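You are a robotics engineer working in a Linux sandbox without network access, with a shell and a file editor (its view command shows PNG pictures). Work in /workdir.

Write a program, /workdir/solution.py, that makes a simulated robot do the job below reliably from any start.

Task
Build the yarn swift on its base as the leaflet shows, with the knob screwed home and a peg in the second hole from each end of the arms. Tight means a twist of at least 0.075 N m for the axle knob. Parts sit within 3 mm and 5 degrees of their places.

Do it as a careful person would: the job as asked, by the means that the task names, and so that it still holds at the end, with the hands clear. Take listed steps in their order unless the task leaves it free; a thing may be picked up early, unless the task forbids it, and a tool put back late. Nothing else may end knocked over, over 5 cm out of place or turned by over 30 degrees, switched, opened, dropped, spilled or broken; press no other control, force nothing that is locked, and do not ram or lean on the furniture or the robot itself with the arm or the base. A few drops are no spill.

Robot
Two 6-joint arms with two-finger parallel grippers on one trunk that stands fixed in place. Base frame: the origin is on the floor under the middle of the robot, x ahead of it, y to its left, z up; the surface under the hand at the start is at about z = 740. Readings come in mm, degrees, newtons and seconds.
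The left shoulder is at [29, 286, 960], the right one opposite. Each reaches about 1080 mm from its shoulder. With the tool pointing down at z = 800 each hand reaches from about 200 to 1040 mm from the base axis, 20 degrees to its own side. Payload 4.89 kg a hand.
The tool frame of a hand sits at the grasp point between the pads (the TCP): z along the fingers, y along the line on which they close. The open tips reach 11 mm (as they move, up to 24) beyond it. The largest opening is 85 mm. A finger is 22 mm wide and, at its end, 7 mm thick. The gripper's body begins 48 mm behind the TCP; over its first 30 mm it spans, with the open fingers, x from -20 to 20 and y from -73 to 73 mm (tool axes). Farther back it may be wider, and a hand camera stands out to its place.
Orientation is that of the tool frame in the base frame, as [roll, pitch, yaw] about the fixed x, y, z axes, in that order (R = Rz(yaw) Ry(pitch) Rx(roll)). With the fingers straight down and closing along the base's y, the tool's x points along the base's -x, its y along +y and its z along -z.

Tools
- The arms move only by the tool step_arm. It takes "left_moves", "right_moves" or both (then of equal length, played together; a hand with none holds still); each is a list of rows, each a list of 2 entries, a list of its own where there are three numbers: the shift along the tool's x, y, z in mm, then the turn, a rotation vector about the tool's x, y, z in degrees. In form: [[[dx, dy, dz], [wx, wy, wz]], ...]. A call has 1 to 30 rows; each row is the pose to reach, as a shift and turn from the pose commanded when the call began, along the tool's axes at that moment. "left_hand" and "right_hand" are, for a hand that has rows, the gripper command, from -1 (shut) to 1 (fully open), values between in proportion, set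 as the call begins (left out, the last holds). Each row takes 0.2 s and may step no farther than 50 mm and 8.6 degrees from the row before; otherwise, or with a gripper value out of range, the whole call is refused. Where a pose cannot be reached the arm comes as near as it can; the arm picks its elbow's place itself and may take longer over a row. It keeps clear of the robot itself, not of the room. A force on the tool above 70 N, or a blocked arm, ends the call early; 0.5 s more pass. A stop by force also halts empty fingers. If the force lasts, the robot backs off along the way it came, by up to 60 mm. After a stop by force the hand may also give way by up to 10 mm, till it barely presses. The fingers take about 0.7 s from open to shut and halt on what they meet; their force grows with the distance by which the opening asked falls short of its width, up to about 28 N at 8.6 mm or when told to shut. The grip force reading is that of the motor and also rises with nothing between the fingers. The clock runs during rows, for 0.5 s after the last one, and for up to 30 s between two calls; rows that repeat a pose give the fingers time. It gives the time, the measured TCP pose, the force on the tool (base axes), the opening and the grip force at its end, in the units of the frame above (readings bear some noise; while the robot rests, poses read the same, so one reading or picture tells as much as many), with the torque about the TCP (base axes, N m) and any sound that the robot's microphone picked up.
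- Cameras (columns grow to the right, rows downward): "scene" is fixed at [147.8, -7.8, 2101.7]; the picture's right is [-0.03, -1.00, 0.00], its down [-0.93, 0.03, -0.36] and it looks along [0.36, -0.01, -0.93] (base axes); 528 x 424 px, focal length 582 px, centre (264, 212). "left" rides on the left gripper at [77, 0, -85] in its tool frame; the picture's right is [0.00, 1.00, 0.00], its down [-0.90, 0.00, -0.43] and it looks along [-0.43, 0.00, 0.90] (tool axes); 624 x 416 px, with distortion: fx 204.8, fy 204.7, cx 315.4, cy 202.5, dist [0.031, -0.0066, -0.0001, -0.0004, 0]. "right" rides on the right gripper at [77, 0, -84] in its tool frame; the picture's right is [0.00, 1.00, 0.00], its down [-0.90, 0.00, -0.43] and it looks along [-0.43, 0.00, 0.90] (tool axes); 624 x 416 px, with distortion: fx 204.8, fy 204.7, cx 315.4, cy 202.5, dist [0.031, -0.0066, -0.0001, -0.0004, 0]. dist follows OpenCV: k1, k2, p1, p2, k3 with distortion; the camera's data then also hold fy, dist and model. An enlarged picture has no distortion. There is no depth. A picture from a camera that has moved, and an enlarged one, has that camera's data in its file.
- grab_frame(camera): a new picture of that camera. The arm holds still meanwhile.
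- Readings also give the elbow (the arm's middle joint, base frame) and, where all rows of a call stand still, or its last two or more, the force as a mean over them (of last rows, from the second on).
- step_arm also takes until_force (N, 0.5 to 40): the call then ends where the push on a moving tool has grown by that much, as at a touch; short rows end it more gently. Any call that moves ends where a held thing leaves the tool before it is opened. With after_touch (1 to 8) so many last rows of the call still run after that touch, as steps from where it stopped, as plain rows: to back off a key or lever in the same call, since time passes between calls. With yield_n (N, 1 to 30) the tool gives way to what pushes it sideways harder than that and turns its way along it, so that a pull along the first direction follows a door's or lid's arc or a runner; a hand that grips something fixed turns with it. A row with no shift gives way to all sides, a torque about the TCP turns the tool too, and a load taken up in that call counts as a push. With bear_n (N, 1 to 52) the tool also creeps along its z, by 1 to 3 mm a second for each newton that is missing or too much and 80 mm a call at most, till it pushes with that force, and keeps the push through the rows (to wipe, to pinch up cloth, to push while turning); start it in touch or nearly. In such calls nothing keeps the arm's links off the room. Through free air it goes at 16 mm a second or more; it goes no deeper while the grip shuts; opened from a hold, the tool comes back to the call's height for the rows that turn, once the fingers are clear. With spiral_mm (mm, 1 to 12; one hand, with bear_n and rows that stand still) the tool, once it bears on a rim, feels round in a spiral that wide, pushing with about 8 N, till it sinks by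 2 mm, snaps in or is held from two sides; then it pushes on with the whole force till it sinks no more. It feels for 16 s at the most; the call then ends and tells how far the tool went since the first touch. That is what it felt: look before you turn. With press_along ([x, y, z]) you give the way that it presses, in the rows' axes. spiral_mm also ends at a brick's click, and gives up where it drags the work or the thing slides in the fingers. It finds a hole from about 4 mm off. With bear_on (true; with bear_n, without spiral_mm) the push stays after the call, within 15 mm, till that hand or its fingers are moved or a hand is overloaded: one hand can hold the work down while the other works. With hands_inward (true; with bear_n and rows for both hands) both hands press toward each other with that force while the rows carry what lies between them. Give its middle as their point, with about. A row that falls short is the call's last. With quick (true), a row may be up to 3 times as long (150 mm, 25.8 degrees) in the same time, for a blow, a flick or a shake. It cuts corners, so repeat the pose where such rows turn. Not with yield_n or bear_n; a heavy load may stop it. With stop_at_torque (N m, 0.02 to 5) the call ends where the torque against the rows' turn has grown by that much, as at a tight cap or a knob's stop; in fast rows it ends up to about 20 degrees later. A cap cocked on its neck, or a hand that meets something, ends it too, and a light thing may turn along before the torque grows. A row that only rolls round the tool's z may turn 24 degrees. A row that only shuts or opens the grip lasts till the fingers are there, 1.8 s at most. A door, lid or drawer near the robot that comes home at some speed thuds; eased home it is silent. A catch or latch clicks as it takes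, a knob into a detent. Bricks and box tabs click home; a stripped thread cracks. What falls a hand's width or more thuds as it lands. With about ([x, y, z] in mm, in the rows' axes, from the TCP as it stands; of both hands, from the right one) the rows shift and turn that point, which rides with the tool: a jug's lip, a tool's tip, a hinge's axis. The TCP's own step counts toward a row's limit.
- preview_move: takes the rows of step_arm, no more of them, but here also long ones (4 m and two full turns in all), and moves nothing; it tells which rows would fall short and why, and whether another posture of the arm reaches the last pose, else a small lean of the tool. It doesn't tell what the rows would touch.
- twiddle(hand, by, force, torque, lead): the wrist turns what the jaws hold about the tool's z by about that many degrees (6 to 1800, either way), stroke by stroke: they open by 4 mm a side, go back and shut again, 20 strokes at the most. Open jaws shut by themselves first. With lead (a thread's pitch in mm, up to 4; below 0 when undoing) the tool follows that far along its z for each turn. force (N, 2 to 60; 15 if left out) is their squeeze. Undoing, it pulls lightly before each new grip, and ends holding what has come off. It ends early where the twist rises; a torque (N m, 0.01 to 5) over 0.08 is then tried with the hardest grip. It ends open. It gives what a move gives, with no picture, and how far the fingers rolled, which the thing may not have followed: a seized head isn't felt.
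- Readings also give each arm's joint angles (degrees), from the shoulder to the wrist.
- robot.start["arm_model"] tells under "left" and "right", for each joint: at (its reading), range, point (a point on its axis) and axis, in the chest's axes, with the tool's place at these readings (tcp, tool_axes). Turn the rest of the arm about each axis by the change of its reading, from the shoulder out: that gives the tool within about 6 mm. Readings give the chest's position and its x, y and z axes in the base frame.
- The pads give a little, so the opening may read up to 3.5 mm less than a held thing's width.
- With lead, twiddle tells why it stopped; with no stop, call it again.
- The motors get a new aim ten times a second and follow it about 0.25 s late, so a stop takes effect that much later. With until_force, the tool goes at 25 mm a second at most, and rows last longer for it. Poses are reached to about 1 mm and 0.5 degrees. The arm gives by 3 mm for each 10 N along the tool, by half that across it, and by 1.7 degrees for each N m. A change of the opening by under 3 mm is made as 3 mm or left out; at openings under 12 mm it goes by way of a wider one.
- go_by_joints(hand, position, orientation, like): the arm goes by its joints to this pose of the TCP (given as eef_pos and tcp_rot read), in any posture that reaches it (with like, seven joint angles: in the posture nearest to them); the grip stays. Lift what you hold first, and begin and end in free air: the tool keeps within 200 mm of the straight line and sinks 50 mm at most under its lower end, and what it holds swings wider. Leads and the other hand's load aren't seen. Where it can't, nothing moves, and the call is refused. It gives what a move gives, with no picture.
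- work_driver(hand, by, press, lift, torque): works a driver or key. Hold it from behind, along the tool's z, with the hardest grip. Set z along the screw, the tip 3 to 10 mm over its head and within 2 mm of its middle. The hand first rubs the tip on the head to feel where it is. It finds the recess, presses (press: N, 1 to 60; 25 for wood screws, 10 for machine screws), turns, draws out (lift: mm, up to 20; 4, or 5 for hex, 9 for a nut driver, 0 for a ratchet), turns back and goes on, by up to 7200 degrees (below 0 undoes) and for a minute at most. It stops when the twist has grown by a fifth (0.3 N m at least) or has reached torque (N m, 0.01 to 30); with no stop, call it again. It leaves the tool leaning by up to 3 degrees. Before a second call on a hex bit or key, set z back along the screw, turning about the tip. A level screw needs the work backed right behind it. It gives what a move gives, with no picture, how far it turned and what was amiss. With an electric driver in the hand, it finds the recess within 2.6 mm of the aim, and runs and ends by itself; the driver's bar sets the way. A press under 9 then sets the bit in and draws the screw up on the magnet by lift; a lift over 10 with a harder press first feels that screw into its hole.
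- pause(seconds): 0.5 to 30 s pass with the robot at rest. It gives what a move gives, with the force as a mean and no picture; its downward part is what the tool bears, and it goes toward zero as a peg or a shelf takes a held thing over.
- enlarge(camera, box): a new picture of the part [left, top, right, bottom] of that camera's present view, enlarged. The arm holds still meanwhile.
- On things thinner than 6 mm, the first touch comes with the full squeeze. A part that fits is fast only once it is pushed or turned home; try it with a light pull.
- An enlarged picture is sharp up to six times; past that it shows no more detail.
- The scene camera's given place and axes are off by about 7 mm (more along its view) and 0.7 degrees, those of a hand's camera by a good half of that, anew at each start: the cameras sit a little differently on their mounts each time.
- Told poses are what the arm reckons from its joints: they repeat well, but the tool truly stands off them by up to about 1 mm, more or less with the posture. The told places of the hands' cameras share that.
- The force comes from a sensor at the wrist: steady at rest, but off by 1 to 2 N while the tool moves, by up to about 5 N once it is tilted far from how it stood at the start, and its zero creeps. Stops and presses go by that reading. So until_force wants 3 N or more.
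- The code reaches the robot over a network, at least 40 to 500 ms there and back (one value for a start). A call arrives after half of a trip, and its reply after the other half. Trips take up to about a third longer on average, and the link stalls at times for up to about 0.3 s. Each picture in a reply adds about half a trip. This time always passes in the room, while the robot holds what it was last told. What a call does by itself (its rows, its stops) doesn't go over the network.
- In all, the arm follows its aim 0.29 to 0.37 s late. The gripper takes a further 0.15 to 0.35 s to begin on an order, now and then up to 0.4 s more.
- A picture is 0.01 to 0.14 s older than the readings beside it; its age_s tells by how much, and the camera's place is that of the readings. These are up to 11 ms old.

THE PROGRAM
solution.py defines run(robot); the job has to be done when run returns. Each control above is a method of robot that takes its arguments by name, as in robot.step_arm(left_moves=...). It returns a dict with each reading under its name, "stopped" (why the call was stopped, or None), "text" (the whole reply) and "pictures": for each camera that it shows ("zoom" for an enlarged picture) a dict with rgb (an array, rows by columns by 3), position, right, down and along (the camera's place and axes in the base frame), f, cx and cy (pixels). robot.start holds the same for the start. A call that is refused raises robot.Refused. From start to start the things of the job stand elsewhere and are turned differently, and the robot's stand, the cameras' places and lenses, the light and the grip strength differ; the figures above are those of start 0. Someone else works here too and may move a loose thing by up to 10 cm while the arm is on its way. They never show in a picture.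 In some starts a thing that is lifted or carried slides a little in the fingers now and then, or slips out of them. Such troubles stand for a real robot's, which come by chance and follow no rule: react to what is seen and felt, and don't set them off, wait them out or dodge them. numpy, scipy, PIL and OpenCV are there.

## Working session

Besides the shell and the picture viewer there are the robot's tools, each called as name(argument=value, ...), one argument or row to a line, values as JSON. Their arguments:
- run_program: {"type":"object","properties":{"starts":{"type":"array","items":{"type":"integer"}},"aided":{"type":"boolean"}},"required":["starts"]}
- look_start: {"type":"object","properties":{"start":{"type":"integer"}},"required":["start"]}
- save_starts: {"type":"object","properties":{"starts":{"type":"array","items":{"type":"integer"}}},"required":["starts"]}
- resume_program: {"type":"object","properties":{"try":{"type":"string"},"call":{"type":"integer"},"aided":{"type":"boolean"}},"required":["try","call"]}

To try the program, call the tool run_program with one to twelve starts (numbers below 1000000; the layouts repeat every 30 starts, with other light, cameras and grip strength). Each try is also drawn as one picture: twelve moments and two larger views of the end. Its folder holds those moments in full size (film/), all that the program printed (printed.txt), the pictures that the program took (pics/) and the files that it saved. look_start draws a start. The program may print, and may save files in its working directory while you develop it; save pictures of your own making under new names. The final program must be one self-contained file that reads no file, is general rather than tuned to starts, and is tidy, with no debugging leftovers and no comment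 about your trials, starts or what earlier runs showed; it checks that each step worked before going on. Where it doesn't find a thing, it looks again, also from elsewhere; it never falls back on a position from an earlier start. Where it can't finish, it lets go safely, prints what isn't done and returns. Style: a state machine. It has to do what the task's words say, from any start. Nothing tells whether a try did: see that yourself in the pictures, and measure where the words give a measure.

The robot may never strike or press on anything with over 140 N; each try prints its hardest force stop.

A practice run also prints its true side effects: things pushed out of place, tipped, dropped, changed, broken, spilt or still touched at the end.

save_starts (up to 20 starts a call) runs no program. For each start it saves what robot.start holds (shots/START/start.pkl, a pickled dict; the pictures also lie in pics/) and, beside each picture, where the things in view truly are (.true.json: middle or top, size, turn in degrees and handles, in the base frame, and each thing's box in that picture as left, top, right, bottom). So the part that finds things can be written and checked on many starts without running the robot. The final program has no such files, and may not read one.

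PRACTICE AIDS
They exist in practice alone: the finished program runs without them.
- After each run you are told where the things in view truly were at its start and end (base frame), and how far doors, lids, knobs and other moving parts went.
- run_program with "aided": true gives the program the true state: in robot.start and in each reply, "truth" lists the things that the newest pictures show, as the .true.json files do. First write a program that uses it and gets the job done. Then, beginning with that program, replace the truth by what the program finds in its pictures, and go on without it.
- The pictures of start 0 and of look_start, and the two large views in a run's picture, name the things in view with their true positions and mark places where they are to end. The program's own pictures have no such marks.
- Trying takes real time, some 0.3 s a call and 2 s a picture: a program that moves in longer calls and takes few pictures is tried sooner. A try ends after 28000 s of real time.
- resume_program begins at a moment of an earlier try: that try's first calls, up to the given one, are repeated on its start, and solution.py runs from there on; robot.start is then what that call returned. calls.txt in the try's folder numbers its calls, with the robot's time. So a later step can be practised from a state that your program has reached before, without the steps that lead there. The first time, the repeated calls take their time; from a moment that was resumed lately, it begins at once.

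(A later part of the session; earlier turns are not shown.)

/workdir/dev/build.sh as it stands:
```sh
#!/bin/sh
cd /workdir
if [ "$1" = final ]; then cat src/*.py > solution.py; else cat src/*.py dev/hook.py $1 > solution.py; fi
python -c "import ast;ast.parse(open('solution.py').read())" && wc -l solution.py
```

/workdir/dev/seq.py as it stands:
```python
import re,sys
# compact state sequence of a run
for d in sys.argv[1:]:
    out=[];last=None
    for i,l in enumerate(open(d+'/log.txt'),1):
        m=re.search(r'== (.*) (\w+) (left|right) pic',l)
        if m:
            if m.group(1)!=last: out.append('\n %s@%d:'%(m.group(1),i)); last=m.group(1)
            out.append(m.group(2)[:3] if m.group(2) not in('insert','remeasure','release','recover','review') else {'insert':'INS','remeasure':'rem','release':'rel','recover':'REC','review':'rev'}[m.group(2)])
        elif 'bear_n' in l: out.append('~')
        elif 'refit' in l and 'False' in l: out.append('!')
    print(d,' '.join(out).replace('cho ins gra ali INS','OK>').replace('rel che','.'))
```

View /tmp/a.png

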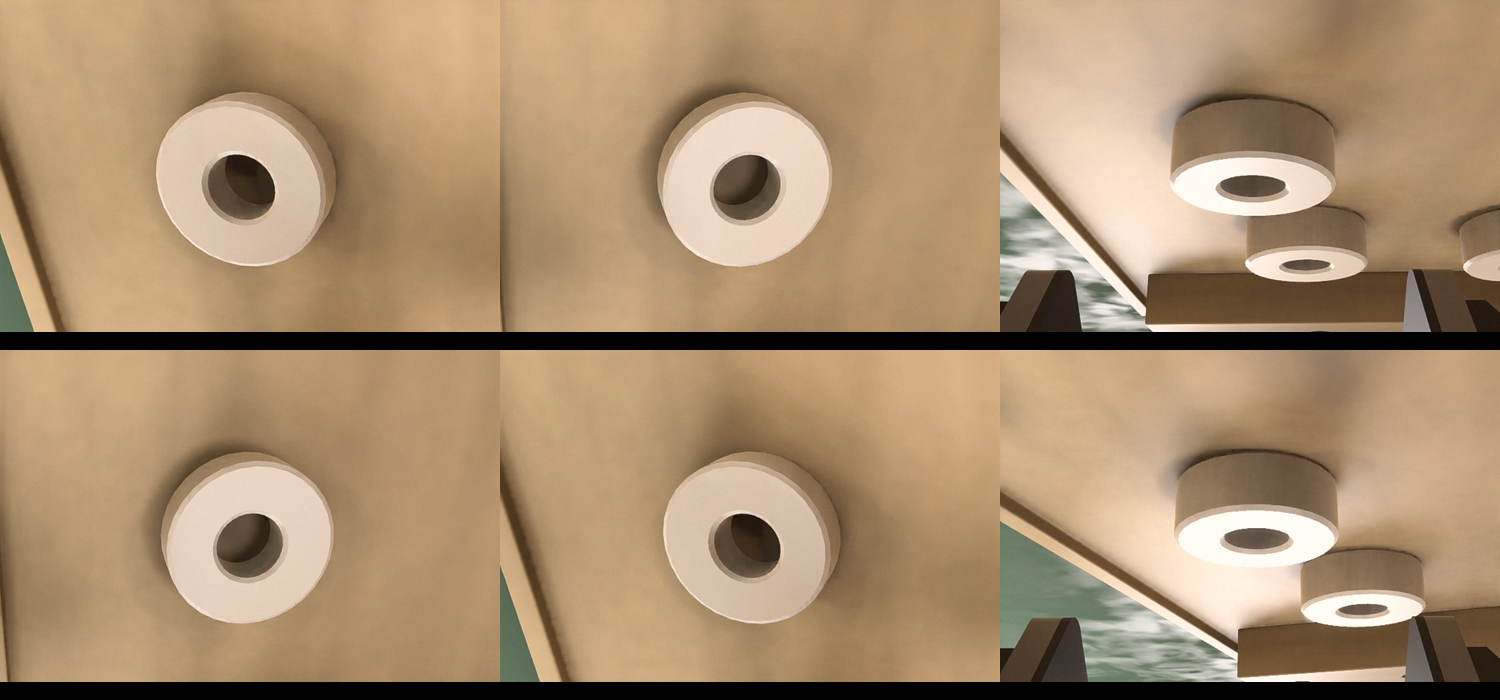

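```bash
cd /workdir; cat src/b_fit.py
```

```text
# ---------------------------------------------------------------- pictures and edge fitting

def camera_pose(picture):
    axes = np.column_stack([picture["right"], picture["down"], picture["along"]])
    return Pose(picture["position"], Rotation.from_matrix(axes).as_matrix())


class View:
    """A picture of a hand camera. The mount is that camera's true pose in its told frame, cast its error of hue."""

    def __init__(self, picture, tool, opening, mount, cast):
        rgb = picture["rgb"]
        self.f, self.centre = float(picture["f"]), np.array([picture["cx"], picture["cy"]]) - 0.5
        if picture.get("dist") is not None:
            lens = np.array([[self.f, 0, self.centre[0]], [0, picture.get("fy", self.f), self.centre[1]], [0, 0, 1]])
            ideal = lens.copy()
            ideal[1, 1] = self.f
            rgb = cv2.undistort(rgb, lens, np.array(picture["dist"], float), None, ideal)
        self.rgb = rgb.astype(np.float32)
        self.tone = cv2.GaussianBlur(np.log(self.rgb + 40), (0, 0), 0.7)
        self.size = np.array(rgb.shape[1::-1])
        self.told, self.mount, self.cast = camera_pose(picture), mount, cast
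        self.blockers = [(gripper_shape(round(opening), False), tool, 1.5)]

    @property
    def camera(self):
        return self.told @ self.mount

    def ruddy(self):
        """The tone with its redness stressed: that sets a peg off from its shadow and from pale wood."""
        return np.dstack([self.tone, 3 * (self.tone[..., 0] - self.tone[..., 1])])

    def project(self, points):
        q = self.camera.local(points)
        return self.f * q[..., :2] / np.maximum(q[..., 2:], 1e-3) + self.centre

    def ray(self, pixel):
        return self.camera.R @ unit(np.append((np.asarray(pixel) - self.centre) / self.f, 1))

    def shows(self, points, others=(), border=3):
        """Which points lie in the picture, hidden neither by the hand nor by the other things."""
        pixels = self.project(points)
        seen = ((pixels > border) & (pixels < self.size - 1 - border)).all(axis=1)
        eye = self.camera.p
        points = points + 2.5 * (eye - points) / np.linalg.norm(eye - points, axis=1, keepdims=True)
        for shape, pose, margin in itertools.chain(self.blockers, ((s, p, -0.3) for s, p in others)):
            seen[seen] = ~shape.hides(pose.local(eye), pose.local(points[seen]), margin)
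        return seen

    def sample(self, image, pixels):
        pixels = pixels.astype(np.float32)
        return cv2.remap(image, pixels[..., 0], pixels[..., 1], cv2.INTER_LINEAR, borderMode=cv2.BORDER_REPLICATE)


class EdgeSearch:
    """The edges that a picture shows near the outline of a shape in a supposed pose."""

    KEPT = 5

    def __init__(self, view, shape, pose, reach, others):
        self.view = view
        points, tangents = shape.outline(pose.local(view.camera.p))
        seen = view.shows(pose(points), [(shape, pose), *others])
        points, tangents = points[seen], tangents[seen]
        self.scale = view.f / np.maximum(view.camera.local(pose(points))[:, 2], 20)
        pixels = view.project(pose(points))
        along = view.project(pose(points + 0.1 * tangents)) - pixels
        length = np.linalg.norm(along, axis=1)
        plain = length > 0.025 * self.scale
        self.points, self.pixels, self.scale = points[plain], pixels[plain], self.scale[plain]
        along = along[plain] / length[plain, None]
        self.normals = along[:, ::-1] * [1, -1]
        self.offsets = self.weights = np.zeros((0, self.KEPT))
        if len(self.points):
            self.find_edges(view.ruddy if shape is SHAPES["peg"] else view.tone, along, reach)

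    def find_edges(self, image, along, reach):
        span = int(np.clip(reach * np.median(self.scale), 4, 70)) + 2
        steps = np.arange(-span, span + 1)
        sideways = np.linspace(-1, 1, 5)[:, None] * np.clip(0.9 * self.scale, 1, 4)
        grid = self.pixels[:, None] + steps[:, None] * self.normals[:, None]
        profile = np.mean([self.view.sample(image, grid + (s[:, None] * along)[:, None]) for s in sideways], axis=0)
        slope = np.linalg.norm(profile[:, 2:] - profile[:, :-2], axis=2) / 2
        floor = 2.2 * np.percentile(slope, 30) + 0.003
        left, middle, right = slope[:, :-2], slope[:, 1:-1], slope[:, 2:]
        peaks = np.where((middle > left) & (middle >= right) & (middle > floor), middle, 0)
        best = np.argsort(-peaks, axis=1)[:, :self.KEPT]
        left, middle, right, peaks = (np.take_along_axis(a, best, axis=1) for a in (left, middle, right, peaks))
        self.offsets = steps[2:-2][best] + np.clip(0.5 * (right - left) / np.maximum(2 * middle - left - right, 1e-9), -1, 1)
        self.weights = np.maximum(peaks - 0.7 * floor, 0) / (peaks + 0.035)

    def misfit(self, pose, width):
        """For each point: how far it is off the edges within width of it (pixels), and their weight."""
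        shift = ((self.view.project(pose(self.points)) - self.pixels) * self.normals).sum(axis=1)
        gaps = shift[:, None] - self.offsets
        weights = self.weights * np.exp(-0.5 * (gaps / np.maximum(width * self.scale, 0.6)[:, None]) ** 2)
        total = weights.sum(axis=1)
        return (weights * gaps).sum(axis=1) / (total + 1e-9), total / (total + 0.15)

    def slopes(self, pose, pivot):
        """How the misfit changes with the shape's shift and turn about the pivot, and with the camera's mount."""
        camera, world = self.view.camera, pose(self.points)
        q = camera.local(world)
        g = np.column_stack([self.normals, -(self.normals * q[:, :2]).sum(axis=1) / q[:, 2]]) * self.view.f / q[:, 2:]
        w = g @ camera.R.T
        return np.hstack([w, np.radians(np.cross(world - pose(pivot), w)), -g, np.radians(np.cross(g, q))])


class Fit:
    """A pose, the share of its outline that lies on edges, and how many outline points were in view."""

    def __init__(self, pose, score, points):
        self.pose, self.score, self.points = pose, score, points


def fit_pose(views, shape, guess, spread, reach=4.0, others=(), frame=None, calibrate=False):
    """Fits a shape to the edges in the views. spread: how far it may be off the guess, in shift and turn
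    about the origin and axes of frame. With calibrate, the views' camera mount is fitted as well."""
    frame = frame or Pose(guess.p)
    pivot = guess.local(frame.p)
    prior = np.zeros((12, 12))
    prior[:6, :6] = np.kron(np.eye(2), frame.R.T) / np.array(spread, float)[:, None]
    prior[6:, 6:] = np.diag(1 / np.array([4, 4, 4, 0.5, 0.5, 0.5]))
    pose, mount, free = guess, views[0].mount, 12 if calibrate else 6
    while True:
        searches = [EdgeSearch(view, shape, pose, max(1.6 * reach, 1.5), others) for view in views]
        searches = [search for search in searches if len(search.points)]
        if not searches:
            return Fit(guess, 0.0, 0)
        for width in np.repeat(np.maximum(reach * np.array([0.6, 0.4, 0.25]), 0.2), 3):
            off = np.concatenate([pose(pivot) - frame.p, turn_of(pose.R @ guess.R.T), mount.p, turn_of(mount.R)])
            normal, pull = prior.T @ prior, prior.T @ prior @ off
            for search in searches:
                gaps, weights = search.misfit(pose, width)
                weights = weights / (np.maximum(width * search.scale, 0.6) * 2.5) ** 2
                slopes = search.slopes(pose, pivot)
                normal, pull = normal + slopes.T @ (slopes * weights[:, None]), pull + slopes.T @ (weights * gaps)
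            step = -np.linalg.solve(normal[:free, :free], pull[:free])
            pose = Pose(pose(pivot) + step[:3], turn(step[3:6], 1) @ pose.R) @ Pose(-pivot)
            if calibrate:
                moved = mount @ Pose(step[6:9], turn(step[9:], 1))
                mount.p, mount.R = moved.p, moved.R
        if reach <= 1.0:
            support = np.concatenate([search.misfit(pose, 0.3)[1] for search in searches])
            return Fit(pose, float(support.mean()), len(support))
        reach = max(reach * 0.4, 0.8)
```

```bash
cd /workdir; cp solution.py /tmp/final_033.py; dev/build.sh; cat dev/hook.py; cat runs/034_start292/calls.txt | awk '{printf "%s:%d:%s ", $1,$2,substr($4,1,2)} END{print ""}' | cut -c1-9000 | fold -w 3000 | tail -n +1 | head -c 200 >/dev/null; grep -v -E "step_arm|enlarge|pause" runs/034_start292/calls.txt
```

```text
2017 solution.py


# ======================= dev hook (not part of the final program)
import sys as _sys, pickle as _pk, time as _tm, traceback as _tb, builtins as _bi
np.set_printoptions(precision=2, suppress=True, linewidth=200)
_VERB = False; _LOG = []; _SHOTS = []; _ST = dict(calls=0, truth={}, state='', clock=0, job=None)
_N = {'cross foot':'foot','swift hub':'hub','swift arm':'arm','skein peg':'peg','yarn rest':'rest','axle knob':'knob','swift base':'base','arm board':'arm tray','fittings board':'fittings tray'}
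def _log(*a): _LOG.append('[%d %.0fs] ' % (_ST['calls'], _ST['clock']) + ' '.join(str(x) for x in a))
def _ps(p): return '%s y%.1f ax%s%s' % (p.p, p.yaw, np.round(np.degrees(p.axis[:2]), 1), 'v' if p.axis[2] < 0 else '')
def _tr(kind, p):
    c = [t for t in _ST['truth'].get(kind, [])]
    if not c: return ''
    t = min(c, key=lambda t: norm(np.array(t['centre']) - p))
    return 'T%s y%s t%s' % (np.round(p - np.array(t['centre']) + (34 * Z if kind == 'base' else 0), 1), t['yaw'], t['tilt'])
class _Robot:
    def __init__(s, r):
        s.r = r; s.start = dict(r.start); s.Refused = r.Refused
        if not {'left', 'right'} <= set(s.start.get('pictures', {})):
            s.start.update(r.pause(seconds=0.5)); s.start['pictures'] = {h: r.grab_frame(camera=h)['pictures'][h] for h in ('left', 'right')}
        s.start.setdefault('arm_model', {'left': {'point': [[60, 420, 0]]}, 'right': {'point': [[60, -420, 0]]}})
    def __getattr__(s, name):
        f = getattr(s.r, name)
        def g(**kw):
            _ST['calls'] += 1
            try: r = f(**kw)
            except Exception as e:
                _log('REFUSED', name, e); raise
            _ST['clock'] = r.get('clock', _ST['clock'])
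            if r.get('truth'):
                d = {}
                for t in r['truth']: d.setdefault(_N.get(t['name']), []).append(t)
                _ST['truth'].update(d)
            h = kw.get('hand') or kw.get('camera') or ('left' if 'left_moves' in kw else 'right' if 'right_moves' in kw else _ST['job'].hand.name)
            extra = [l for l in r['text'].split('\n') if l and not l.startswith(('left', 'right', 'chest', 'clock', 'stopped', 'picture', 'hardest'))] if name not in ('enlarge', 'grab_frame') else []
            if r['stopped'] or extra or any(k in kw for k in ('until_force', 'bear_n')):
                _log('  .', name, {k: v for k, v in kw.items() if 'moves' not in k}, r[h + '_eef_pos'], 'F', r[h + '_ft_force'], 'T', r[h + '_wrist_torque'], 'op', r[h + '_opening'], (r['stopped'] or '')[:60], extra or '')
            if name in ('enlarge', 'grab_frame'):
                H = [x for x in _ST['job'].hands if x.name == h][0]
                pic = dict(r['pictures']['zoom' if name == 'enlarge' else h])
                pic['jpg'] = cv2.imencode('.jpg', pic.pop('rgb'), [1, 97, cv2.IMWRITE_JPEG_SAMPLING_FACTOR, cv2.IMWRITE_JPEG_SAMPLING_FACTOR_444])[1]
                tp = camera_pose(pic) @ H.eye.inv()
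                if _VERB: _log('    pic creep', tp.p - H.pose.p, 'vs aim', tp.p - H.aim.p, turn_of(tp.R @ H.aim.R.T))
                pic.update(pose=(tp.p, tp.R), opening=H.opening, hand=h, tag='%s/%s' % (_ST['job'].step_name, _ST['state']), truth=r.get('truth'),
                           mount=(H.mount.p, H.mount.R), cast=H.cast, world=[(t.kind, t.pose.p, t.pose.R) for t in _ST['job'].world.things], hold=H.load and (H.load.kind, H.hold.p, H.hold.R))
                _SHOTS.append(pic)
            return r
        return g
def _wrap(cls, name, after=None, state=False):
    if not hasattr(cls, name): return
    f = getattr(cls, name)
    def g(s, *a, **k):
        if state: _ST['state'] = name; _log('==', s.step_name, name, s.hand.name, 'pic', len(_SHOTS))
        old = after and after(s, a, None, None)
        r = f(s, *a, **k)
        if after: after(s, a, r, old or True)
        return r
    g.__name__ = name
    setattr(cls, name, g)
_FITS = []
_fp = fit_pose
def fit_pose(*a, **k):
    f = _fp(*a, **k); _FITS.append(f); return f
def _refit(s, a, r, old):
    if old is None: _FITS.clear(); return a[0].pose
    f = ([f for f in _FITS if f.pose is a[0].pose] or [max(_FITS, key=lambda f: f.score)])[0]
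    _log('  refit', a[0].kind, r, 's%.2f n%d' % (f.score, f.points), [round(x.score, 2) for x in _FITS] if len(_FITS) > 1 else '', _ps(f.pose), 'd', f.pose.p - old.p, _tr(a[0].kind, f.pose.p))
def _hold(s, a, r, old):
    if old is None: _FITS.clear(); return s.hand.hold
    h = s.hand; f = max(_FITS[1:] or _FITS, key=lambda f: f.score); w = h.pose.inv() @ f.pose
    _log('  hold s%.2f/%.2f' % (_FITS[0].score, f.score), h.hold.p, 'd', h.hold.p - old.p, turn_of(h.hold.R @ old.R.T), 'alt', w.p - old.p, turn_of(w.R @ old.R.T), _tr(h.load.kind, (h.pose @ h.hold).p))
def _cal(s, a, r, old):
    if old is None: _FITS.clear(); return
    _log('  calibrate', r, [round(f.score, 2) for f in _FITS], _ps(a[0].pose), s.hand.mount.p, turn_of(s.hand.mount.R), 'cast', s.hand.cast)
def _plan(s, a, r, old):
    if old is not None and r and _ST['state'] == 'inspect': _log('  plan', r[0].name, r[1].kind, _ps(r[1].pose), 'grip', GRIPS[r[1].kind].index(r[2]))
def _stock(s, a, r, old):
    if old is None: return [list(s.things)]
    _log('  stock', '; '.join('%s %s' % (t.kind, _ps(t.pose)) for t in s.things if t not in old[0]))
def _susp(s, a, r, old):
    if old is not None: _log('  suspects', a[1], '; '.join(_ps(t.pose) for t in r[:4]), 'TRUTH', [(t['centre'], t['yaw'], t['tilt']) for t in _ST['truth'].get(a[1], [])])
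_wrap(World, 'suspects', _susp)
def _leaf(s, a, r, old):
    if old is not None: _log('  leaflet', [_ps(t.pose) for t in s.of_kind('leaflet')])
_wrap(World, 'find_leaflet', _leaf)
def _settle(s, a, r, old):
    if old is None: return [_ST['calls']]
    _log('  settle x%d' % (_ST['calls'] - old[0]), 'goal', a[0].p, 'miss', s.pose.p - a[0].p, turn_of(s.pose.R @ a[0].R.T), 'slack/roll', np.array(s.posture(s.pose)))
_wrap(Job, 'refit', _refit); _wrap(Job, 'measure_hold', _hold); _wrap(Job, 'calibrate', _cal); _wrap(Job, 'plan', _plan); _wrap(Job, 'plan_relay', _plan); _wrap(World, 'take_stock', _stock); _wrap(Hand, 'settle_at', _settle)
for _n in 'survey choose inspect search grasp align insert screw release check recover finish give_up set_down turn_arms review hand_over push take_stock remeasure reach_knob rethink'.split(): _wrap(Job, _n, state=True)
def print(*a):
    if _sys.exception() and not isinstance(_sys.exception(), Trouble): _log('BUG', _tb.format_exc()); _bi.print('BUG', _tb.format_exc()[-400:])
    _log('PRINT', *a); _bi.print(*[str(x)[:150] for x in a])
def run(robot):
    t = _tm.time(); job = _ST['job'] = Job(_Robot(robot))
    try:
        if '_custom' in globals(): _custom(job)
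        else: job.run()
    except Exception: _log(_tb.format_exc()); _bi.print(_tb.format_exc()[-600:])
    finally:
        _log('real %.0f s cpu %.0f s pics %d' % (_tm.time() - t, _tm.process_time(), len(_SHOTS)))
        open('log.txt', 'w').write('\n'.join(_LOG) + '\n'); _pk.dump(_SHOTS, open('shots.pkl', 'wb'))
3 5.7 s grab_frame
346 1033.7 s twiddle
347 1100.0 s twiddle
348 1136.9 s twiddle
```

run_program(
  starts=[283,292],
  aided=true,
)

```text
start 283: the program ran to its end; ended at 1753 s after 860 calls; force stops 0; side effects: none; picture: runs/035_start283/film.png
truly, at the start (base frame, mm): cross foot middle [780.0, 333.0, 762.0], turned -6.0 degrees; swift hub middle [664.0, -234.0, 765.0], turned 79.0 degrees; swift arm middle [805.0, 438.0, 758.0], turned 5.0 degrees; swift arm middle [799.0, 500.0, 758.0], turned 5.0 degrees; skein peg middle [878.0, -144.0, 807.0], turned -86.0 degrees; yarn rest middle [707.0, -160.0, 755.0], turned -172.0 degrees; skein peg middle [881.0, -190.0, 807.0], turned -86.0 degrees; yarn rest middle [742.0, -262.0, 755.0], turned -86.0 degrees; skein peg middle [884.0, -236.0, 807.0], turned -86.0 degrees; yarn rest middle [805.0, -178.0, 755.0], turned -86.0 degrees; skein peg middle [887.0, -282.0, 807.0], turned -86.0 degrees; yarn rest middle [807.0, -246.0, 755.0], turned 85.0 degrees; axle knob middle [658.0, -309.0, 758.0], turned -176.0 degrees; fittings board middle [768.0, -221.0, 754.0], turned -86.0 degrees; arm board middle [805.0, 433.0, 746.0], turned -85.0 degrees; swift base middle [802.0, 100.0, 786.0], turned -90.0 degrees
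truly, at the end (base frame, mm): cross foot middle [803.0, 100.0, 752.0], turned 0.0 degrees; swift hub middle [803.0, 100.0, 781.0], turned 113.0 degrees; swift arm middle [803.0, 101.0, 809.0], turned -45.0 degrees; swift arm middle [803.0, 101.0, 809.0], turned 44.0 degrees; skein peg middle [896.0, 192.0, 858.0], turned -101.0 degrees; yarn rest middle [896.0, 192.0, 826.0], turned -149.0 degrees; skein peg middle [711.0, 10.0, 858.0], turned -81.0 degrees; yarn rest middle [711.0, 10.0, 826.0], turned -51.0 degrees; skein peg middle [712.0, 193.0, 858.0], turned -57.0 degrees; yarn rest middle [712.0, 193.0, 826.0], turned -45.0 degrees; skein peg middle [895.0, 9.0, 858.0], turned -78.0 degrees; yarn rest middle [895.0, 10.0, 826.0], turned 106.0 degrees; axle knob middle [803.0, 101.0, 830.0], turned -92.0 degrees
peg 1: the part is not seen in its place
peg 1: the part is not seen in its place
peg 1: the part is not seen in its place
peg 1: the part is not seen in its place
peg 1: the part is not seen in its place
peg 1: the part is not seen in its place
yarn rest 2: the fingers shut to 34 mm on a part of 38 mm
The yarn swift is built.

start 292: the program ran to its end; ended at 1071 s after 427 calls; force stops 0; side effects: none; picture: runs/035_start292/film.png
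truly, at the start (base frame, mm): cross foot middle [582.0, 250.0, 760.0], turned 2.0 degrees; swift hub middle [453.0, -327.0, 765.0], turned 63.0 degrees; swift arm middle [619.0, 318.0, 758.0], turned 2.0 degrees; swift arm middle [617.0, 381.0, 758.0], turned 2.0 degrees; skein peg middle [688.0, -279.0, 807.0], turned -88.0 degrees; yarn rest middle [546.0, -312.0, 755.0], turned -88.0 degrees; skein peg middle [689.0, -325.0, 807.0], turned -88.0 degrees; yarn rest middle [505.0, -406.0, 755.0], turned 95.0 degrees; skein peg middle [690.0, -371.0, 807.0], turned -88.0 degrees; yarn rest middle [613.0, -319.0, 755.0], turned -114.0 degrees; skein peg middle [692.0, -417.0, 807.0], turned -88.0 degrees; yarn rest middle [617.0, -413.0, 755.0], turned -31.0 degrees; axle knob middle [455.0, -432.0, 758.0], turned 1.0 degrees; fittings board middle [575.0, -351.0, 754.0], turned -88.0 degrees; arm board middle [620.0, 313.0, 746.0], turned -88.0 degrees; swift base middle [602.0, -50.0, 786.0], turned -90.0 degrees
truly, at the end (base frame, mm): cross foot middle [602.0, -50.0, 752.0], turned 0.0 degrees; swift hub middle [602.0, -51.0, 781.0], turned 95.0 degrees; swift arm middle [602.0, -51.0, 809.0], turned -46.0 degrees; swift arm middle [602.0, -50.0, 809.0], turned 44.0 degrees; skein peg middle [509.0, -141.0, 858.0], turned -79.0 degrees; yarn rest middle [693.0, -143.0, 826.0], turned -121.0 degrees; skein peg middle [511.0, 42.0, 858.0], turned -34.0 degrees; yarn rest middle [695.0, 40.0, 826.0], turned 61.0 degrees; skein peg middle [695.0, 40.0, 858.0], turned -57.0 degrees; yarn rest middle [509.0, -142.0, 826.0], turned -64.0 degrees; skein peg middle [693.0, -143.0, 858.0], turned -57.0 degrees; yarn rest middle [511.0, 42.0, 826.0], turned -40.0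 degrees; axle knob middle [602.0, -50.0, 830.0], turned -37.0 degrees; fittings board middle [575.0, -351.0, 754.0], turned -88.0 degrees; arm board middle [620.0, 313.0, 746.0], turned -88.0 degrees
The yarn swift is built.
```

```bash
cd /workdir; tail -1 runs/035_start283/log.txt; grep -E "calibrate" runs/035_start283/log.txt | cut -c1-250; echo; grep -E "refit" runs/035_start283/log.txt | sed -E 's/\[0\.[0-9, .]+\] \[/[/' | cut -c1-190 | awk 'NR<=75'
```

```text
[860 1753s] real 2196 s cpu 232 s pics 318
[18 33s]   calibrate True [0.67, 0.65] [802.1  100.7  751.51] y89.4 ax[ 0.2 -0.2] [-3.67 -1.25 -1.71] [ 0.23 -0.11  0.54] cast [-0.01 -0.03]
[38 71s]   calibrate True [0.69, 0.69] [800.21 100.09 750.52] y90.0 ax[0.2 0.2] [ 7.85  0.21 -3.29] [-0.68 -0.69  0.21] cast [0.06 0.05]

[51 119s]   refit foot True s0.59 n370 [780.32 334.12 761.87] y173.1 ax[0.2 3.8] d [ 1.23  0.1  -2.17] T[ 0.3  1.1 -0.1] y-6.0 t4
[53 122s]   refit foot True s0.67 n104  [781.   333.71 761.71] y173.1 ax[0.1 3.8] d [ 0.69 -0.42 -0.16] T[ 1.   0.7 -0.3] y-6.0 t4
[62 136s]   refit base True s0.67 n317  [802.75 100.66 751.58] y89.2 ax[-0.  -0.2] d [2.55 0.58 1.06] T[ 0.8  0.7 -0.4] y-90.0 t0
[75 158s]   refit foot True s0.65 n352 [802.43 100.42 751.73] y179.2 ax[0.1 0. ] d [-0.3  -0.04  1.21] T[ 0.4  0.4 -0.3] y0.0 t0
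[79 168s]   refit hub True s0.67 n430 [ 664.53 -232.83  765.97] y-3.4 ax[ 0.1 -0. ] d [ 2.41  0.52 -0.96] T[0.5 1.2 1. ] y79.0 t0
[81 175s]   refit hub True s0.76 n219  [ 664.87 -233.37  765.41] y-3.3 ax[ 0.2 -0.1] d [ 0.34 -0.55 -0.56] T[0.9 0.6 0.4] y79.0 t0
[90 190s]   refit base True s0.59 n594  [802.99 100.41 751.47] y89.2 ax[ 0.1 -0.2] d [ 0.23 -0.26 -0.11] T[ 1.   0.4 -0.5] y-90.0 t0
[101 208s]   refit hub True s0.66 n411 [802.96 100.69 781.43] y87.5 ax[-0.  0.] d [-0.16  0.5   1.42] T[1.  0.7 0.4] y113.0 t0
[105 214s]   refit arm True s0.62 n870 [805.46 438.33 758.08] y4.6 ax[ 0.1 -0. ] d [0.21 0.08 0.14] T[0.5 0.3 0.1] y5.0 t0
[107 218s]   refit arm True s0.61 n282  [805.56 438.48 757.99] y4.7 ax[ 0.1 -0. ] d [ 0.09  0.14 -0.08] T[ 0.6  0.5 -0. ] y5.0 t0
[116 232s]   refit base True s0.57 n299  [803.43 100.26 751.27] y89.0 ax[-0.1 -0.1] d [ 0.45 -0.14 -0.19] T[ 1.4  0.3 -0.7] y-90.0 t0
[129 252s]   refit arm True s0.66 n799 [802.68 100.9  808.54] y133.8 ax[ 0.1 -0.1] d [-0.63  0.79  1.02] T[ 0.7 -0.1 -0.5] y-46.0 t0
[133 258s]   refit arm True s0.63 n954 [799.55 500.49 756.62] y4.7 ax[0.1 0. ]v d [-0.55 -0.22 -2.14] T[ 0.6  0.5 -1.4] y5.0 t180
[135 262s]   refit arm True s0.61 n224  [800.49 501.07 756.79] y4.7 ax[0.2 0. ]v d [0.94 0.58 0.17] T[ 1.5  1.1 -1.2] y5.0 t180
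[144 277s]   refit base True s0.64 n266  [803.04 100.95 751.62] y89.2 ax[ 0.2 -0.1] d [-0.39  0.69  0.35] T[ 1.   0.9 -0.4] y-90.0 t0
[144 277s]   refit arm True s0.58 n708  [802.82 101.52 809.04] y133.8 ax[ 0.1 -0.1] d [-0.11  0.72  1.18] T[0.8 0.5 0. ] y-46.0 t0
[157 297s]   refit arm True s0.54 n931 [803.79  99.42 806.06] y-136.1 ax[0.1 0.2]v d [ 0.45 -1.44 -1.46] T[ 0.8  0.4 -2.9] y44.0 t180
[162 308s]   refit knob True s0.82 n204 [ 657.26 -308.84  757.89] y-0.4 ax[0. 0.] d [ 1.23  0.01 -1.29] T[-0.7  0.2 -0.1] y-176.0 t0
[164 315s]   refit knob True s0.82 n96  [ 658.38 -308.45  757.93] y-0.4 ax[ 0. -0.] d [1.12 0.38 0.04] T[ 0.4  0.5 -0.1] y-176.0 t0
[179 348s]   refit knob True s0.71 n205 [745.82 -55.7  749.89] y74.1 ax[-0. -0.] d [ 1.54 -0.58  1.06] T[ 0.8  0.3 -0.1] y-101.0 t0
[181 352s]   refit knob True s0.81 n96  [746.03 -55.97 749.83] y74.1 ax[ 0.  -0.1] d [ 0.21 -0.27 -0.06] T[ 1.   0.  -0.2] y-101.0 t0
[190 366s]   refit base True s0.62 n305  [803.12 100.37 751.57] y89.2 ax[ 0.2 -0.1] d [ 0.07 -0.57 -0.05] T[ 0.1  0.4 -0.4] y-90.0 t0
[211 571s]   refit knob True s0.76 n205 [803.62 101.18 830.63] y88.9 ax[ 0. -0.] d [0.21 0.92 2.11] T[0.6 0.2 0.6] y-92.0 t0
[215 576s]   refit arm True s0.68 n892 [803.41 100.68 808.54] y-136.2 ax[-0.3  0.3]v d [-0.    0.4   1.08] T[ 0.4  0.7 -0.5] y-46.0 t0
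[215 576s]   refit arm True s0.68 n892  [803.4  100.69 808.59] y-136.2 ax[-0.4  0.3]v d [-0.01  0.01  0.05] T[ 0.4  0.7 -0.4] y-46.0 t0
[215 576s]   refit base True s0.61 n263 [803.67 101.21 751.58] y89.2 ax[0. 0.] d [0.55 0.83 0.01] T[ 0.7  0.2 -0.4] y-90.0 t0
[215 576s]   refit base True s0.61 n262  [803.67 101.2  751.58] y89.2 ax[0. 0.] d [-0.   -0.01  0.  ] T[ 0.7  0.2 -0.4] y-90.0 t0
[215 576s]   refit arm True s0.68 n891 [803.4  100.69 808.59] y-136.2 ax[-0.4  0.3]v d [-0.55 -0.82 -0.  ] T[ 0.4  0.7 -0.4] y-46.0 t0
[215 576s]   refit arm True s0.68 n891  [803.39 100.69 808.6 ] y-136.2 ax[-0.4  0.3]v d [-0. -0.  0.] T[ 0.4  0.7 -0.4] y-46.0 t0
[215 576s]   refit arm True s0.67 n919 [803.74 100.6  809.74] y133.9 ax[ 0.1 -0.5] d [-0.22 -0.51  2.27] T[0.7 0.6 0.7] y-46.0 t0
[215 576s]   refit arm True s0.67 n919  [803.71 100.59 809.84] y133.9 ax[ 0.1 -0.5] d [-0.02 -0.    0.1 ] T[0.7 0.6 0.8] y-46.0 t0
[219 590s]   refit peg True s0.74 n139 [ 878.   -143.69  807.43] y0.1 ax[-0.  -0.1] d [ 2.09 -0.04  0.38] T[0.  0.3 0.4] y-86.0 t0
[221 596s]   refit peg True s0.83 n115  [ 877.98 -143.37  807.2 ] y0.1 ax[-0.2 -0.3] d [-0.02  0.32 -0.22] T[-0.   0.6  0.2] y-86.0 t0
[230 610s]   refit arm True s0.62 n448  [803.88 101.44 805.43] y-136.0 ax[0.3 0.2]v d [ 0.18  0.23 -2.09] T[ 0.9  1.4 -3.6] y-46.0 t0
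[241 629s]   refit peg True s0.73 n227 [896.95 191.76 859.7 ] y0.2 ax[0.2 0. ] d [-0.52  0.09  3.19] T[0.9 1.8 1.7] y-73.0 t0
[246 639s]   refit arm True s0.66 n779 [803.15 100.35 806.94] y-136.6 ax[-0.5  0.1]v d [-0.73 -1.09  1.51] T[ 0.2  0.3 -2.1] y-46.0 t0
[246 639s]   refit arm True s0.66 n778  [803.12 100.35 807.04] y-136.6 ax[-0.5  0.2]v d [-0.03  0.    0.11] T[ 0.1  0.4 -2. ] y-46.0 t0
[246 639s]   refit base True s0.63 n265 [803.56 101.42 751.24] y89.2 ax[0. 0.] d [-0.11  0.22 -0.34] T[ 0.6  0.4 -0.8] y-90.0 t0
[246 639s]   refit base True s0.63 n264  [803.58 101.41 751.2 ] y89.2 ax[0. 0.] d [ 0.01 -0.   -0.04] T[ 0.6  0.4 -0.8] y-90.0 t0
[246 639s]   refit arm True s0.66 n777 [803.12 100.37 807.08] y-136.6 ax[-0.5  0.2]v d [ 0.09 -0.2   0.42] T[ 0.1  0.4 -1.9] y-46.0 t0
[246 639s]   refit arm True s0.66 n779  [803.11 100.35 807.05] y-136.6 ax[-0.5  0.2]v d [-0.01 -0.02 -0.02] T[ 0.1  0.3 -1.9] y-46.0 t0
[246 639s]   refit arm True s0.68 n920 [803.6  100.87 808.97] y133.7 ax[ 0.1 -0.3] d [ 0.   -0.55  1.83] T[ 0.6  0.9 -0. ] y-46.0 t0
[246 639s]   refit arm True s0.68 n920  [803.54 100.89 809.12] y133.7 ax[ 0.2 -0.3] d [-0.06  0.02  0.15] T[0.5 0.9 0.1] y-46.0 t0
[250 652s]   refit peg True s0.73 n226 [897.03 191.55 859.72] y0.8 ax[0.1 0. ] d [ 0.08 -0.21  0.01] T[1.  1.5 1.7] y-73.0 t0
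[252 658s]   refit peg True s0.79 n114  [895.71 191.08 859.4 ] y0.8 ax[-0.2 -0.2] d [-1.32 -0.47 -0.32] T[-0.3  1.1  1.4] y-73.0 t0
[261 670s]   refit arm True s0.58 n455  [803.06 101.73 806.08] y-136.5 ax[-0.1  0.4]v d [-0.54  0.3  -1.44] T[ 0.1  1.7 -2.9] y-46.0 t0
[272 689s]   refit peg True s0.74 n226 [897.08 191.58 859.61] y0.2 ax[0.1 0. ] d [-0.25  0.33  3.09] T[1.1 1.6 1.6] y-89.0 t0
[277 698s]   refit arm True s0.70 n774 [803.3  100.41 807.94] y-136.7 ax[-0.4  0.1]v d [ 0.25 -1.32  1.86] T[ 0.3  0.4 -1.1] y-46.0 t0
[277 698s]   refit arm True s0.70 n774  [803.27 100.44 808.15] y-136.7 ax[-0.4  0.1]v d [-0.03  0.04  0.21] T[ 0.3  0.4 -0.9] y-46.0 t0
[277 698s]   refit base True s0.64 n262 [803.44 101.27 751.52] y89.2 ax[0. 0.] d [-0.14 -0.14  0.32] T[ 0.4  0.3 -0.5] y-90.0 t0
[277 698s]   refit base True s0.64 n263  [803.44 101.28 751.53] y89.2 ax[0. 0.] d [0.   0.01 0.01] T[ 0.4  0.3 -0.5] y-90.0 t0
[277 698s]   refit arm True s0.71 n777 [803.26 100.45 808.2 ] y-136.7 ax[-0.4  0.1]v d [ 0.13  0.15 -0.28] T[ 0.3  0.5 -0.8] y-46.0 t0
[277 698s]   refit arm True s0.71 n776  [803.27 100.45 808.17] y-136.7 ax[-0.4  0.1]v d [ 0.   -0.01 -0.03] T[ 0.3  0.4 -0.8] y-46.0 t0
[277 698s]   refit arm True s0.69 n918 [803.64 100.62 809.6 ] y133.7 ax[ 0.1 -0.4] d [ 0.17 -0.67  1.75] T[0.6 0.6 0.6] y-46.0 t0
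[277 698s]   refit arm True s0.69 n915  [803.62 100.62 809.69] y133.7 ax[ 0.1 -0.4] d [-0.02 -0.    0.09] T[0.6 0.6 0.7] y-46.0 t0
[281 711s]   refit peg True s0.72 n226 [897.06 191.52 859.88] y0.2 ax[0.1 0. ] d [-0.02 -0.05  0.27] T[1.1 1.5 1.9] y-89.0 t0
[283 718s]   refit peg True s0.79 n115  [896.04 191.12 859.53] y0.2 ax[-0.3 -0.2] d [-1.02 -0.4  -0.35] T[0.  1.1 1.5] y-89.0 t0
[292 730s]   refit arm True s0.62 n452  [803.4  101.48 806.07] y-136.6 ax[-0.1  0.4]v d [-0.06  0.2  -1.45] T[ 0.4  1.5 -2.9] y-46.0 t0
[303 749s]   refit peg True s0.72 n226 [897.04 191.58 859.72] y-0.1 ax[0.2 0. ] d [-0.87  0.84  3.2 ] T[0.  1.6 1.7] y-94.0 t0
[308 758s]   refit arm True s0.67 n781 [803.12 100.27 807.31] y-136.9 ax[-0.5  0.1]v d [-0.28 -1.21  1.24] T[ 0.1  0.3 -1.7] y-46.0 t0
[308 758s]   refit arm True s0.67 n783  [803.1  100.27 807.4 ] y-136.9 ax[-0.5  0.1]v d [-0.02  0.01  0.09] T[ 0.1  0.3 -1.6] y-46.0 t0
[308 758s]   refit base True s0.62 n265 [803.4  101.26 751.37] y89.2 ax[0. 0.] d [-0.04 -0.01 -0.16] T[ 0.4  0.3 -0.6] y-90.0 t0
[308 758s]   refit base True s0.62 n264  [803.39 101.25 751.34] y89.2 ax[0. 0.] d [-0.01 -0.01 -0.03] T[ 0.4  0.3 -0.7] y-90.0 t0
[308 758s]   refit arm True s0.67 n781 [803.1  100.28 807.39] y-136.9 ax[-0.5  0.1]v d [0.05 0.03 0.19] T[ 0.1  0.3 -1.6] y-46.0 t0
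[308 758s]   refit arm True s0.67 n782  [803.1  100.28 807.4 ] y-136.9 ax[-0.5  0.1]v d [-0.01 -0.    0.01] T[ 0.1  0.3 -1.6] y-46.0 t0
[308 758s]   refit arm True s0.66 n919 [803.41 100.67 809.7 ] y133.5 ax[ 0.1 -0.5] d [ 0.   -0.59  2.38] T[0.4 0.7 0.7] y-46.0 t0
[308 758s]   refit arm True s0.66 n919  [803.37 100.69 809.79] y133.5 ax[ 0.1 -0.5] d [-0.04  0.02  0.09] T[0.4 0.7 0.8] y-46.0 t0
[312 771s]   refit peg True s0.72 n225 [897.19 191.78 859.82] y-0.2 ax[0.2 0. ] d [0.15 0.2  0.1 ] T[0.2 1.8 1.8] y-94.0 t0
[314 777s]   refit peg True s0.79 n114  [896.11 190.99 859.47] y-0.2 ax[-0.3 -0.1] d [-1.08 -0.79 -0.35] T[-0.9  1.   1.5] y-94.0 t0
[323 789s]   refit arm True s0.65 n457  [803.36 101.69 806.28] y-136.7 ax[0.1 0.3]v d [-0.04  0.42 -1.23] T[ 0.4  1.7 -2.7] y-46.0 t0
[334 808s]   refit peg True s0.72 n226 [897.48 191.37 859.81] y-0.1 ax[0.2 0. ] d [-0.55  0.58  3.29] T[0.5 1.4 1.8] y-94.0 t0
[339 818s]   refit arm True s0.66 n778 [803.66 100.42 807.32] y-136.8 ax[-0.6  0. ]v d [ 0.29 -1.27  1.03] T[ 0.7  0.4 -1.7] y-46.0 t0
[339 818s]   refit arm True s0.66 n780  [803.63 100.43 807.41] y-136.8 ax[-0.6  0. ]v d [-0.03  0.01  0.09] T[ 0.6  0.4 -1.6] y-46.0 t0
[339 818s]   refit base True s0.60 n263 [803.52 101.11 751.36] y89.3 ax[ 0. -0.] d [ 0.13 -0.15  0.02] T[ 0.5  0.1 -0.6] y-90.0 t0
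[339 818s]   refit base True s0.60 n263  [803.51 101.11 751.36] y89.3 ax[ 0. -0.] d [-0.01  0.    0.  ] T[ 0.5  0.1 -0.6] y-90.0 t0
```

```bash
cd /workdir; python dev/seq.py runs/035_start283 | cut -c1-3500; grep -n "yarn rest 2" runs/035_start283/log.txt | head -3; awk '/== yarn rest 2/{f=1} f' runs/035_start283/log.txt | sed -E 's/\[0\.[0-9, .]+\] \[/[/' | cut -c1-200 | head -30
```

```text
runs/035_start283 
 cross foot@1: sur tak OK> . 
 hub@26: OK> . 
 lower arm@43: OK> . 
 upper arm@60: OK> . 
 knob@78: cho ins gra set OK> scr ~ . 
 peg 1@111: rem OK> . REC rem OK> . REC rem OK> . REC rem OK> . REC rem OK> . REC rem OK> . REC rem OK> . 
 peg 2@305: OK> . 
 peg 3@322: OK> . 
 peg 4@339: OK> . 
 yarn rest 1@356: OK> . 
 yarn rest 2@373: cho ins gra ins gra ins gra ins gra ins gra ins gra ins gra ins gra REC rem cho ins gra ins gra ins gra ins gra ins gra ins gra ins gra ins gra ins gra ins gra ins gra ins gra ins gra ali INS . 
 yarn rest 3@503: cho ins gra ins gra ins gra ins gra ali INS . 
 yarn rest 4@535: cho ins gra ins gra ins gra ins gra ins gra ins gra ins gra ins gra ins gra ins gra ali INS . 
 last look@597: cho rem rev tur rem rev tur rem rev
373:[541 1172s] == yarn rest 2 choose left pic 179
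374:[542 1180s] == yarn rest 2 inspect right pic 179
377:[546 1186s] == yarn rest 2 grasp right pic 181
[541 1172s] == yarn rest 2 choose left pic 179
[542 1180s] == yarn rest 2 inspect right pic 179
[546 1186s]   refit rest True s0.78 n375 [ 740.78 -262.26  754.98] y-1.1 ax[ 0. -0.] d [ 0.62 -0.03 -0.7 ] T[-1.2 -0.3 -0. ] y-86.0 t0
[546 1186s]   plan right rest [ 740.78 -262.26  754.98] y-1.1 ax[ 0. -0.] grip 3
[546 1186s] == yarn rest 2 grasp right pic 181
[548 1191s]   refit rest True s0.77 n160  [ 738.22 -262.09  754.12] y-1.1 ax[ 0.5 -0. ] d [-2.56  0.17 -0.86] T[-3.8 -0.1 -0.9] y-86.0 t0
[548 1191s] == yarn rest 2 inspect right pic 182
[552 1196s]   refit rest True s0.80 n376 [ 740.94 -261.87  754.91] y-1.1 ax[0. 0.] d [2.71 0.22 0.79] T[-1.1  0.1 -0.1] y-86.0 t0
[552 1196s]   plan right rest [ 740.94 -261.87  754.91] y-1.1 ax[0. 0.] grip 3
[552 1196s] == yarn rest 2 grasp right pic 184
[554 1200s]   refit rest True s0.77 n160  [ 737.95 -261.79  754.08] y-1.1 ax[ 0.5 -0. ] d [-2.99  0.08 -0.83] T[-4.   0.2 -0.9] y-86.0 t0
[554 1200s] == yarn rest 2 inspect right pic 185
[558 1205s]   refit rest True s0.80 n376 [ 740.86 -261.91  755.35] y2.7 ax[0. 0.] d [ 2.91 -0.11  1.27] T[-1.1  0.1  0.3] y-86.0 t0
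[558 1205s]   plan right rest [ 740.86 -261.91  755.35] y2.7 ax[0. 0.] grip 3
[558 1205s] == yarn rest 2 grasp right pic 187
[560 1209s]   refit rest True s0.73 n158  [ 736.72 -261.15  754.52] y2.7 ax[ 0.6 -0. ] d [-4.14  0.76 -0.83] T[-5.3  0.9 -0.5] y-86.0 t0
[560 1209s] == yarn rest 2 inspect right pic 188
[564 1214s]   refit rest True s0.79 n376 [ 741.01 -261.88  754.91] y2.0 ax[ 0. -0.] d [ 4.3  -0.73  0.39] T[-1.   0.1 -0.1] y-86.0 t0
[564 1214s]   plan right rest [ 741.01 -261.88  754.91] y2.0 ax[ 0. -0.] grip 3
[564 1214s] == yarn rest 2 grasp right pic 190
[566 1218s]   refit rest True s0.75 n160  [ 738.17 -261.27  754.09] y1.9 ax[ 0.5 -0.1] d [-2.84  0.61 -0.82] T[-3.8  0.7 -0.9] y-86.0 t0
[566 1218s] == yarn rest 2 inspect right pic 191
[570 1222s]   refit rest True s0.80 n376 [ 740.97 -261.97  754.93] y1.3 ax[0. 0.] d [ 2.8  -0.7   0.83] T[-1.   0.  -0.1] y-86.0 t0
[570 1222s]   plan right rest [ 740.97 -261.97  754.93] y1.3 ax[0. 0.] grip 3
[570 1222s] == yarn rest 2 grasp right pic 193
[572 1227s]   refit rest True s0.76 n159  [ 737.81 -261.43  754.06] y1.3 ax[ 0.5 -0.1] d [-3.16  0.54 -0.86] T[-4.2  0.6 -0.9] y-86.0 t0
[572 1227s] == yarn rest 2 inspect right pic 194
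[576 1232s]   refit rest True s0.79 n374 [ 740.83 -261.94  754.85] y0.7 ax[ 0. -0.] d [ 3.02 -0.51  0.78] T[-1.2  0.1 -0.2] y-86.0 t0
[576 1232s]   plan right rest [ 740.83 -261.94  754.85] y0.7 ax[ 0. -0.] grip 3
[576 1232s] == yarn rest 2 grasp right pic 196
```

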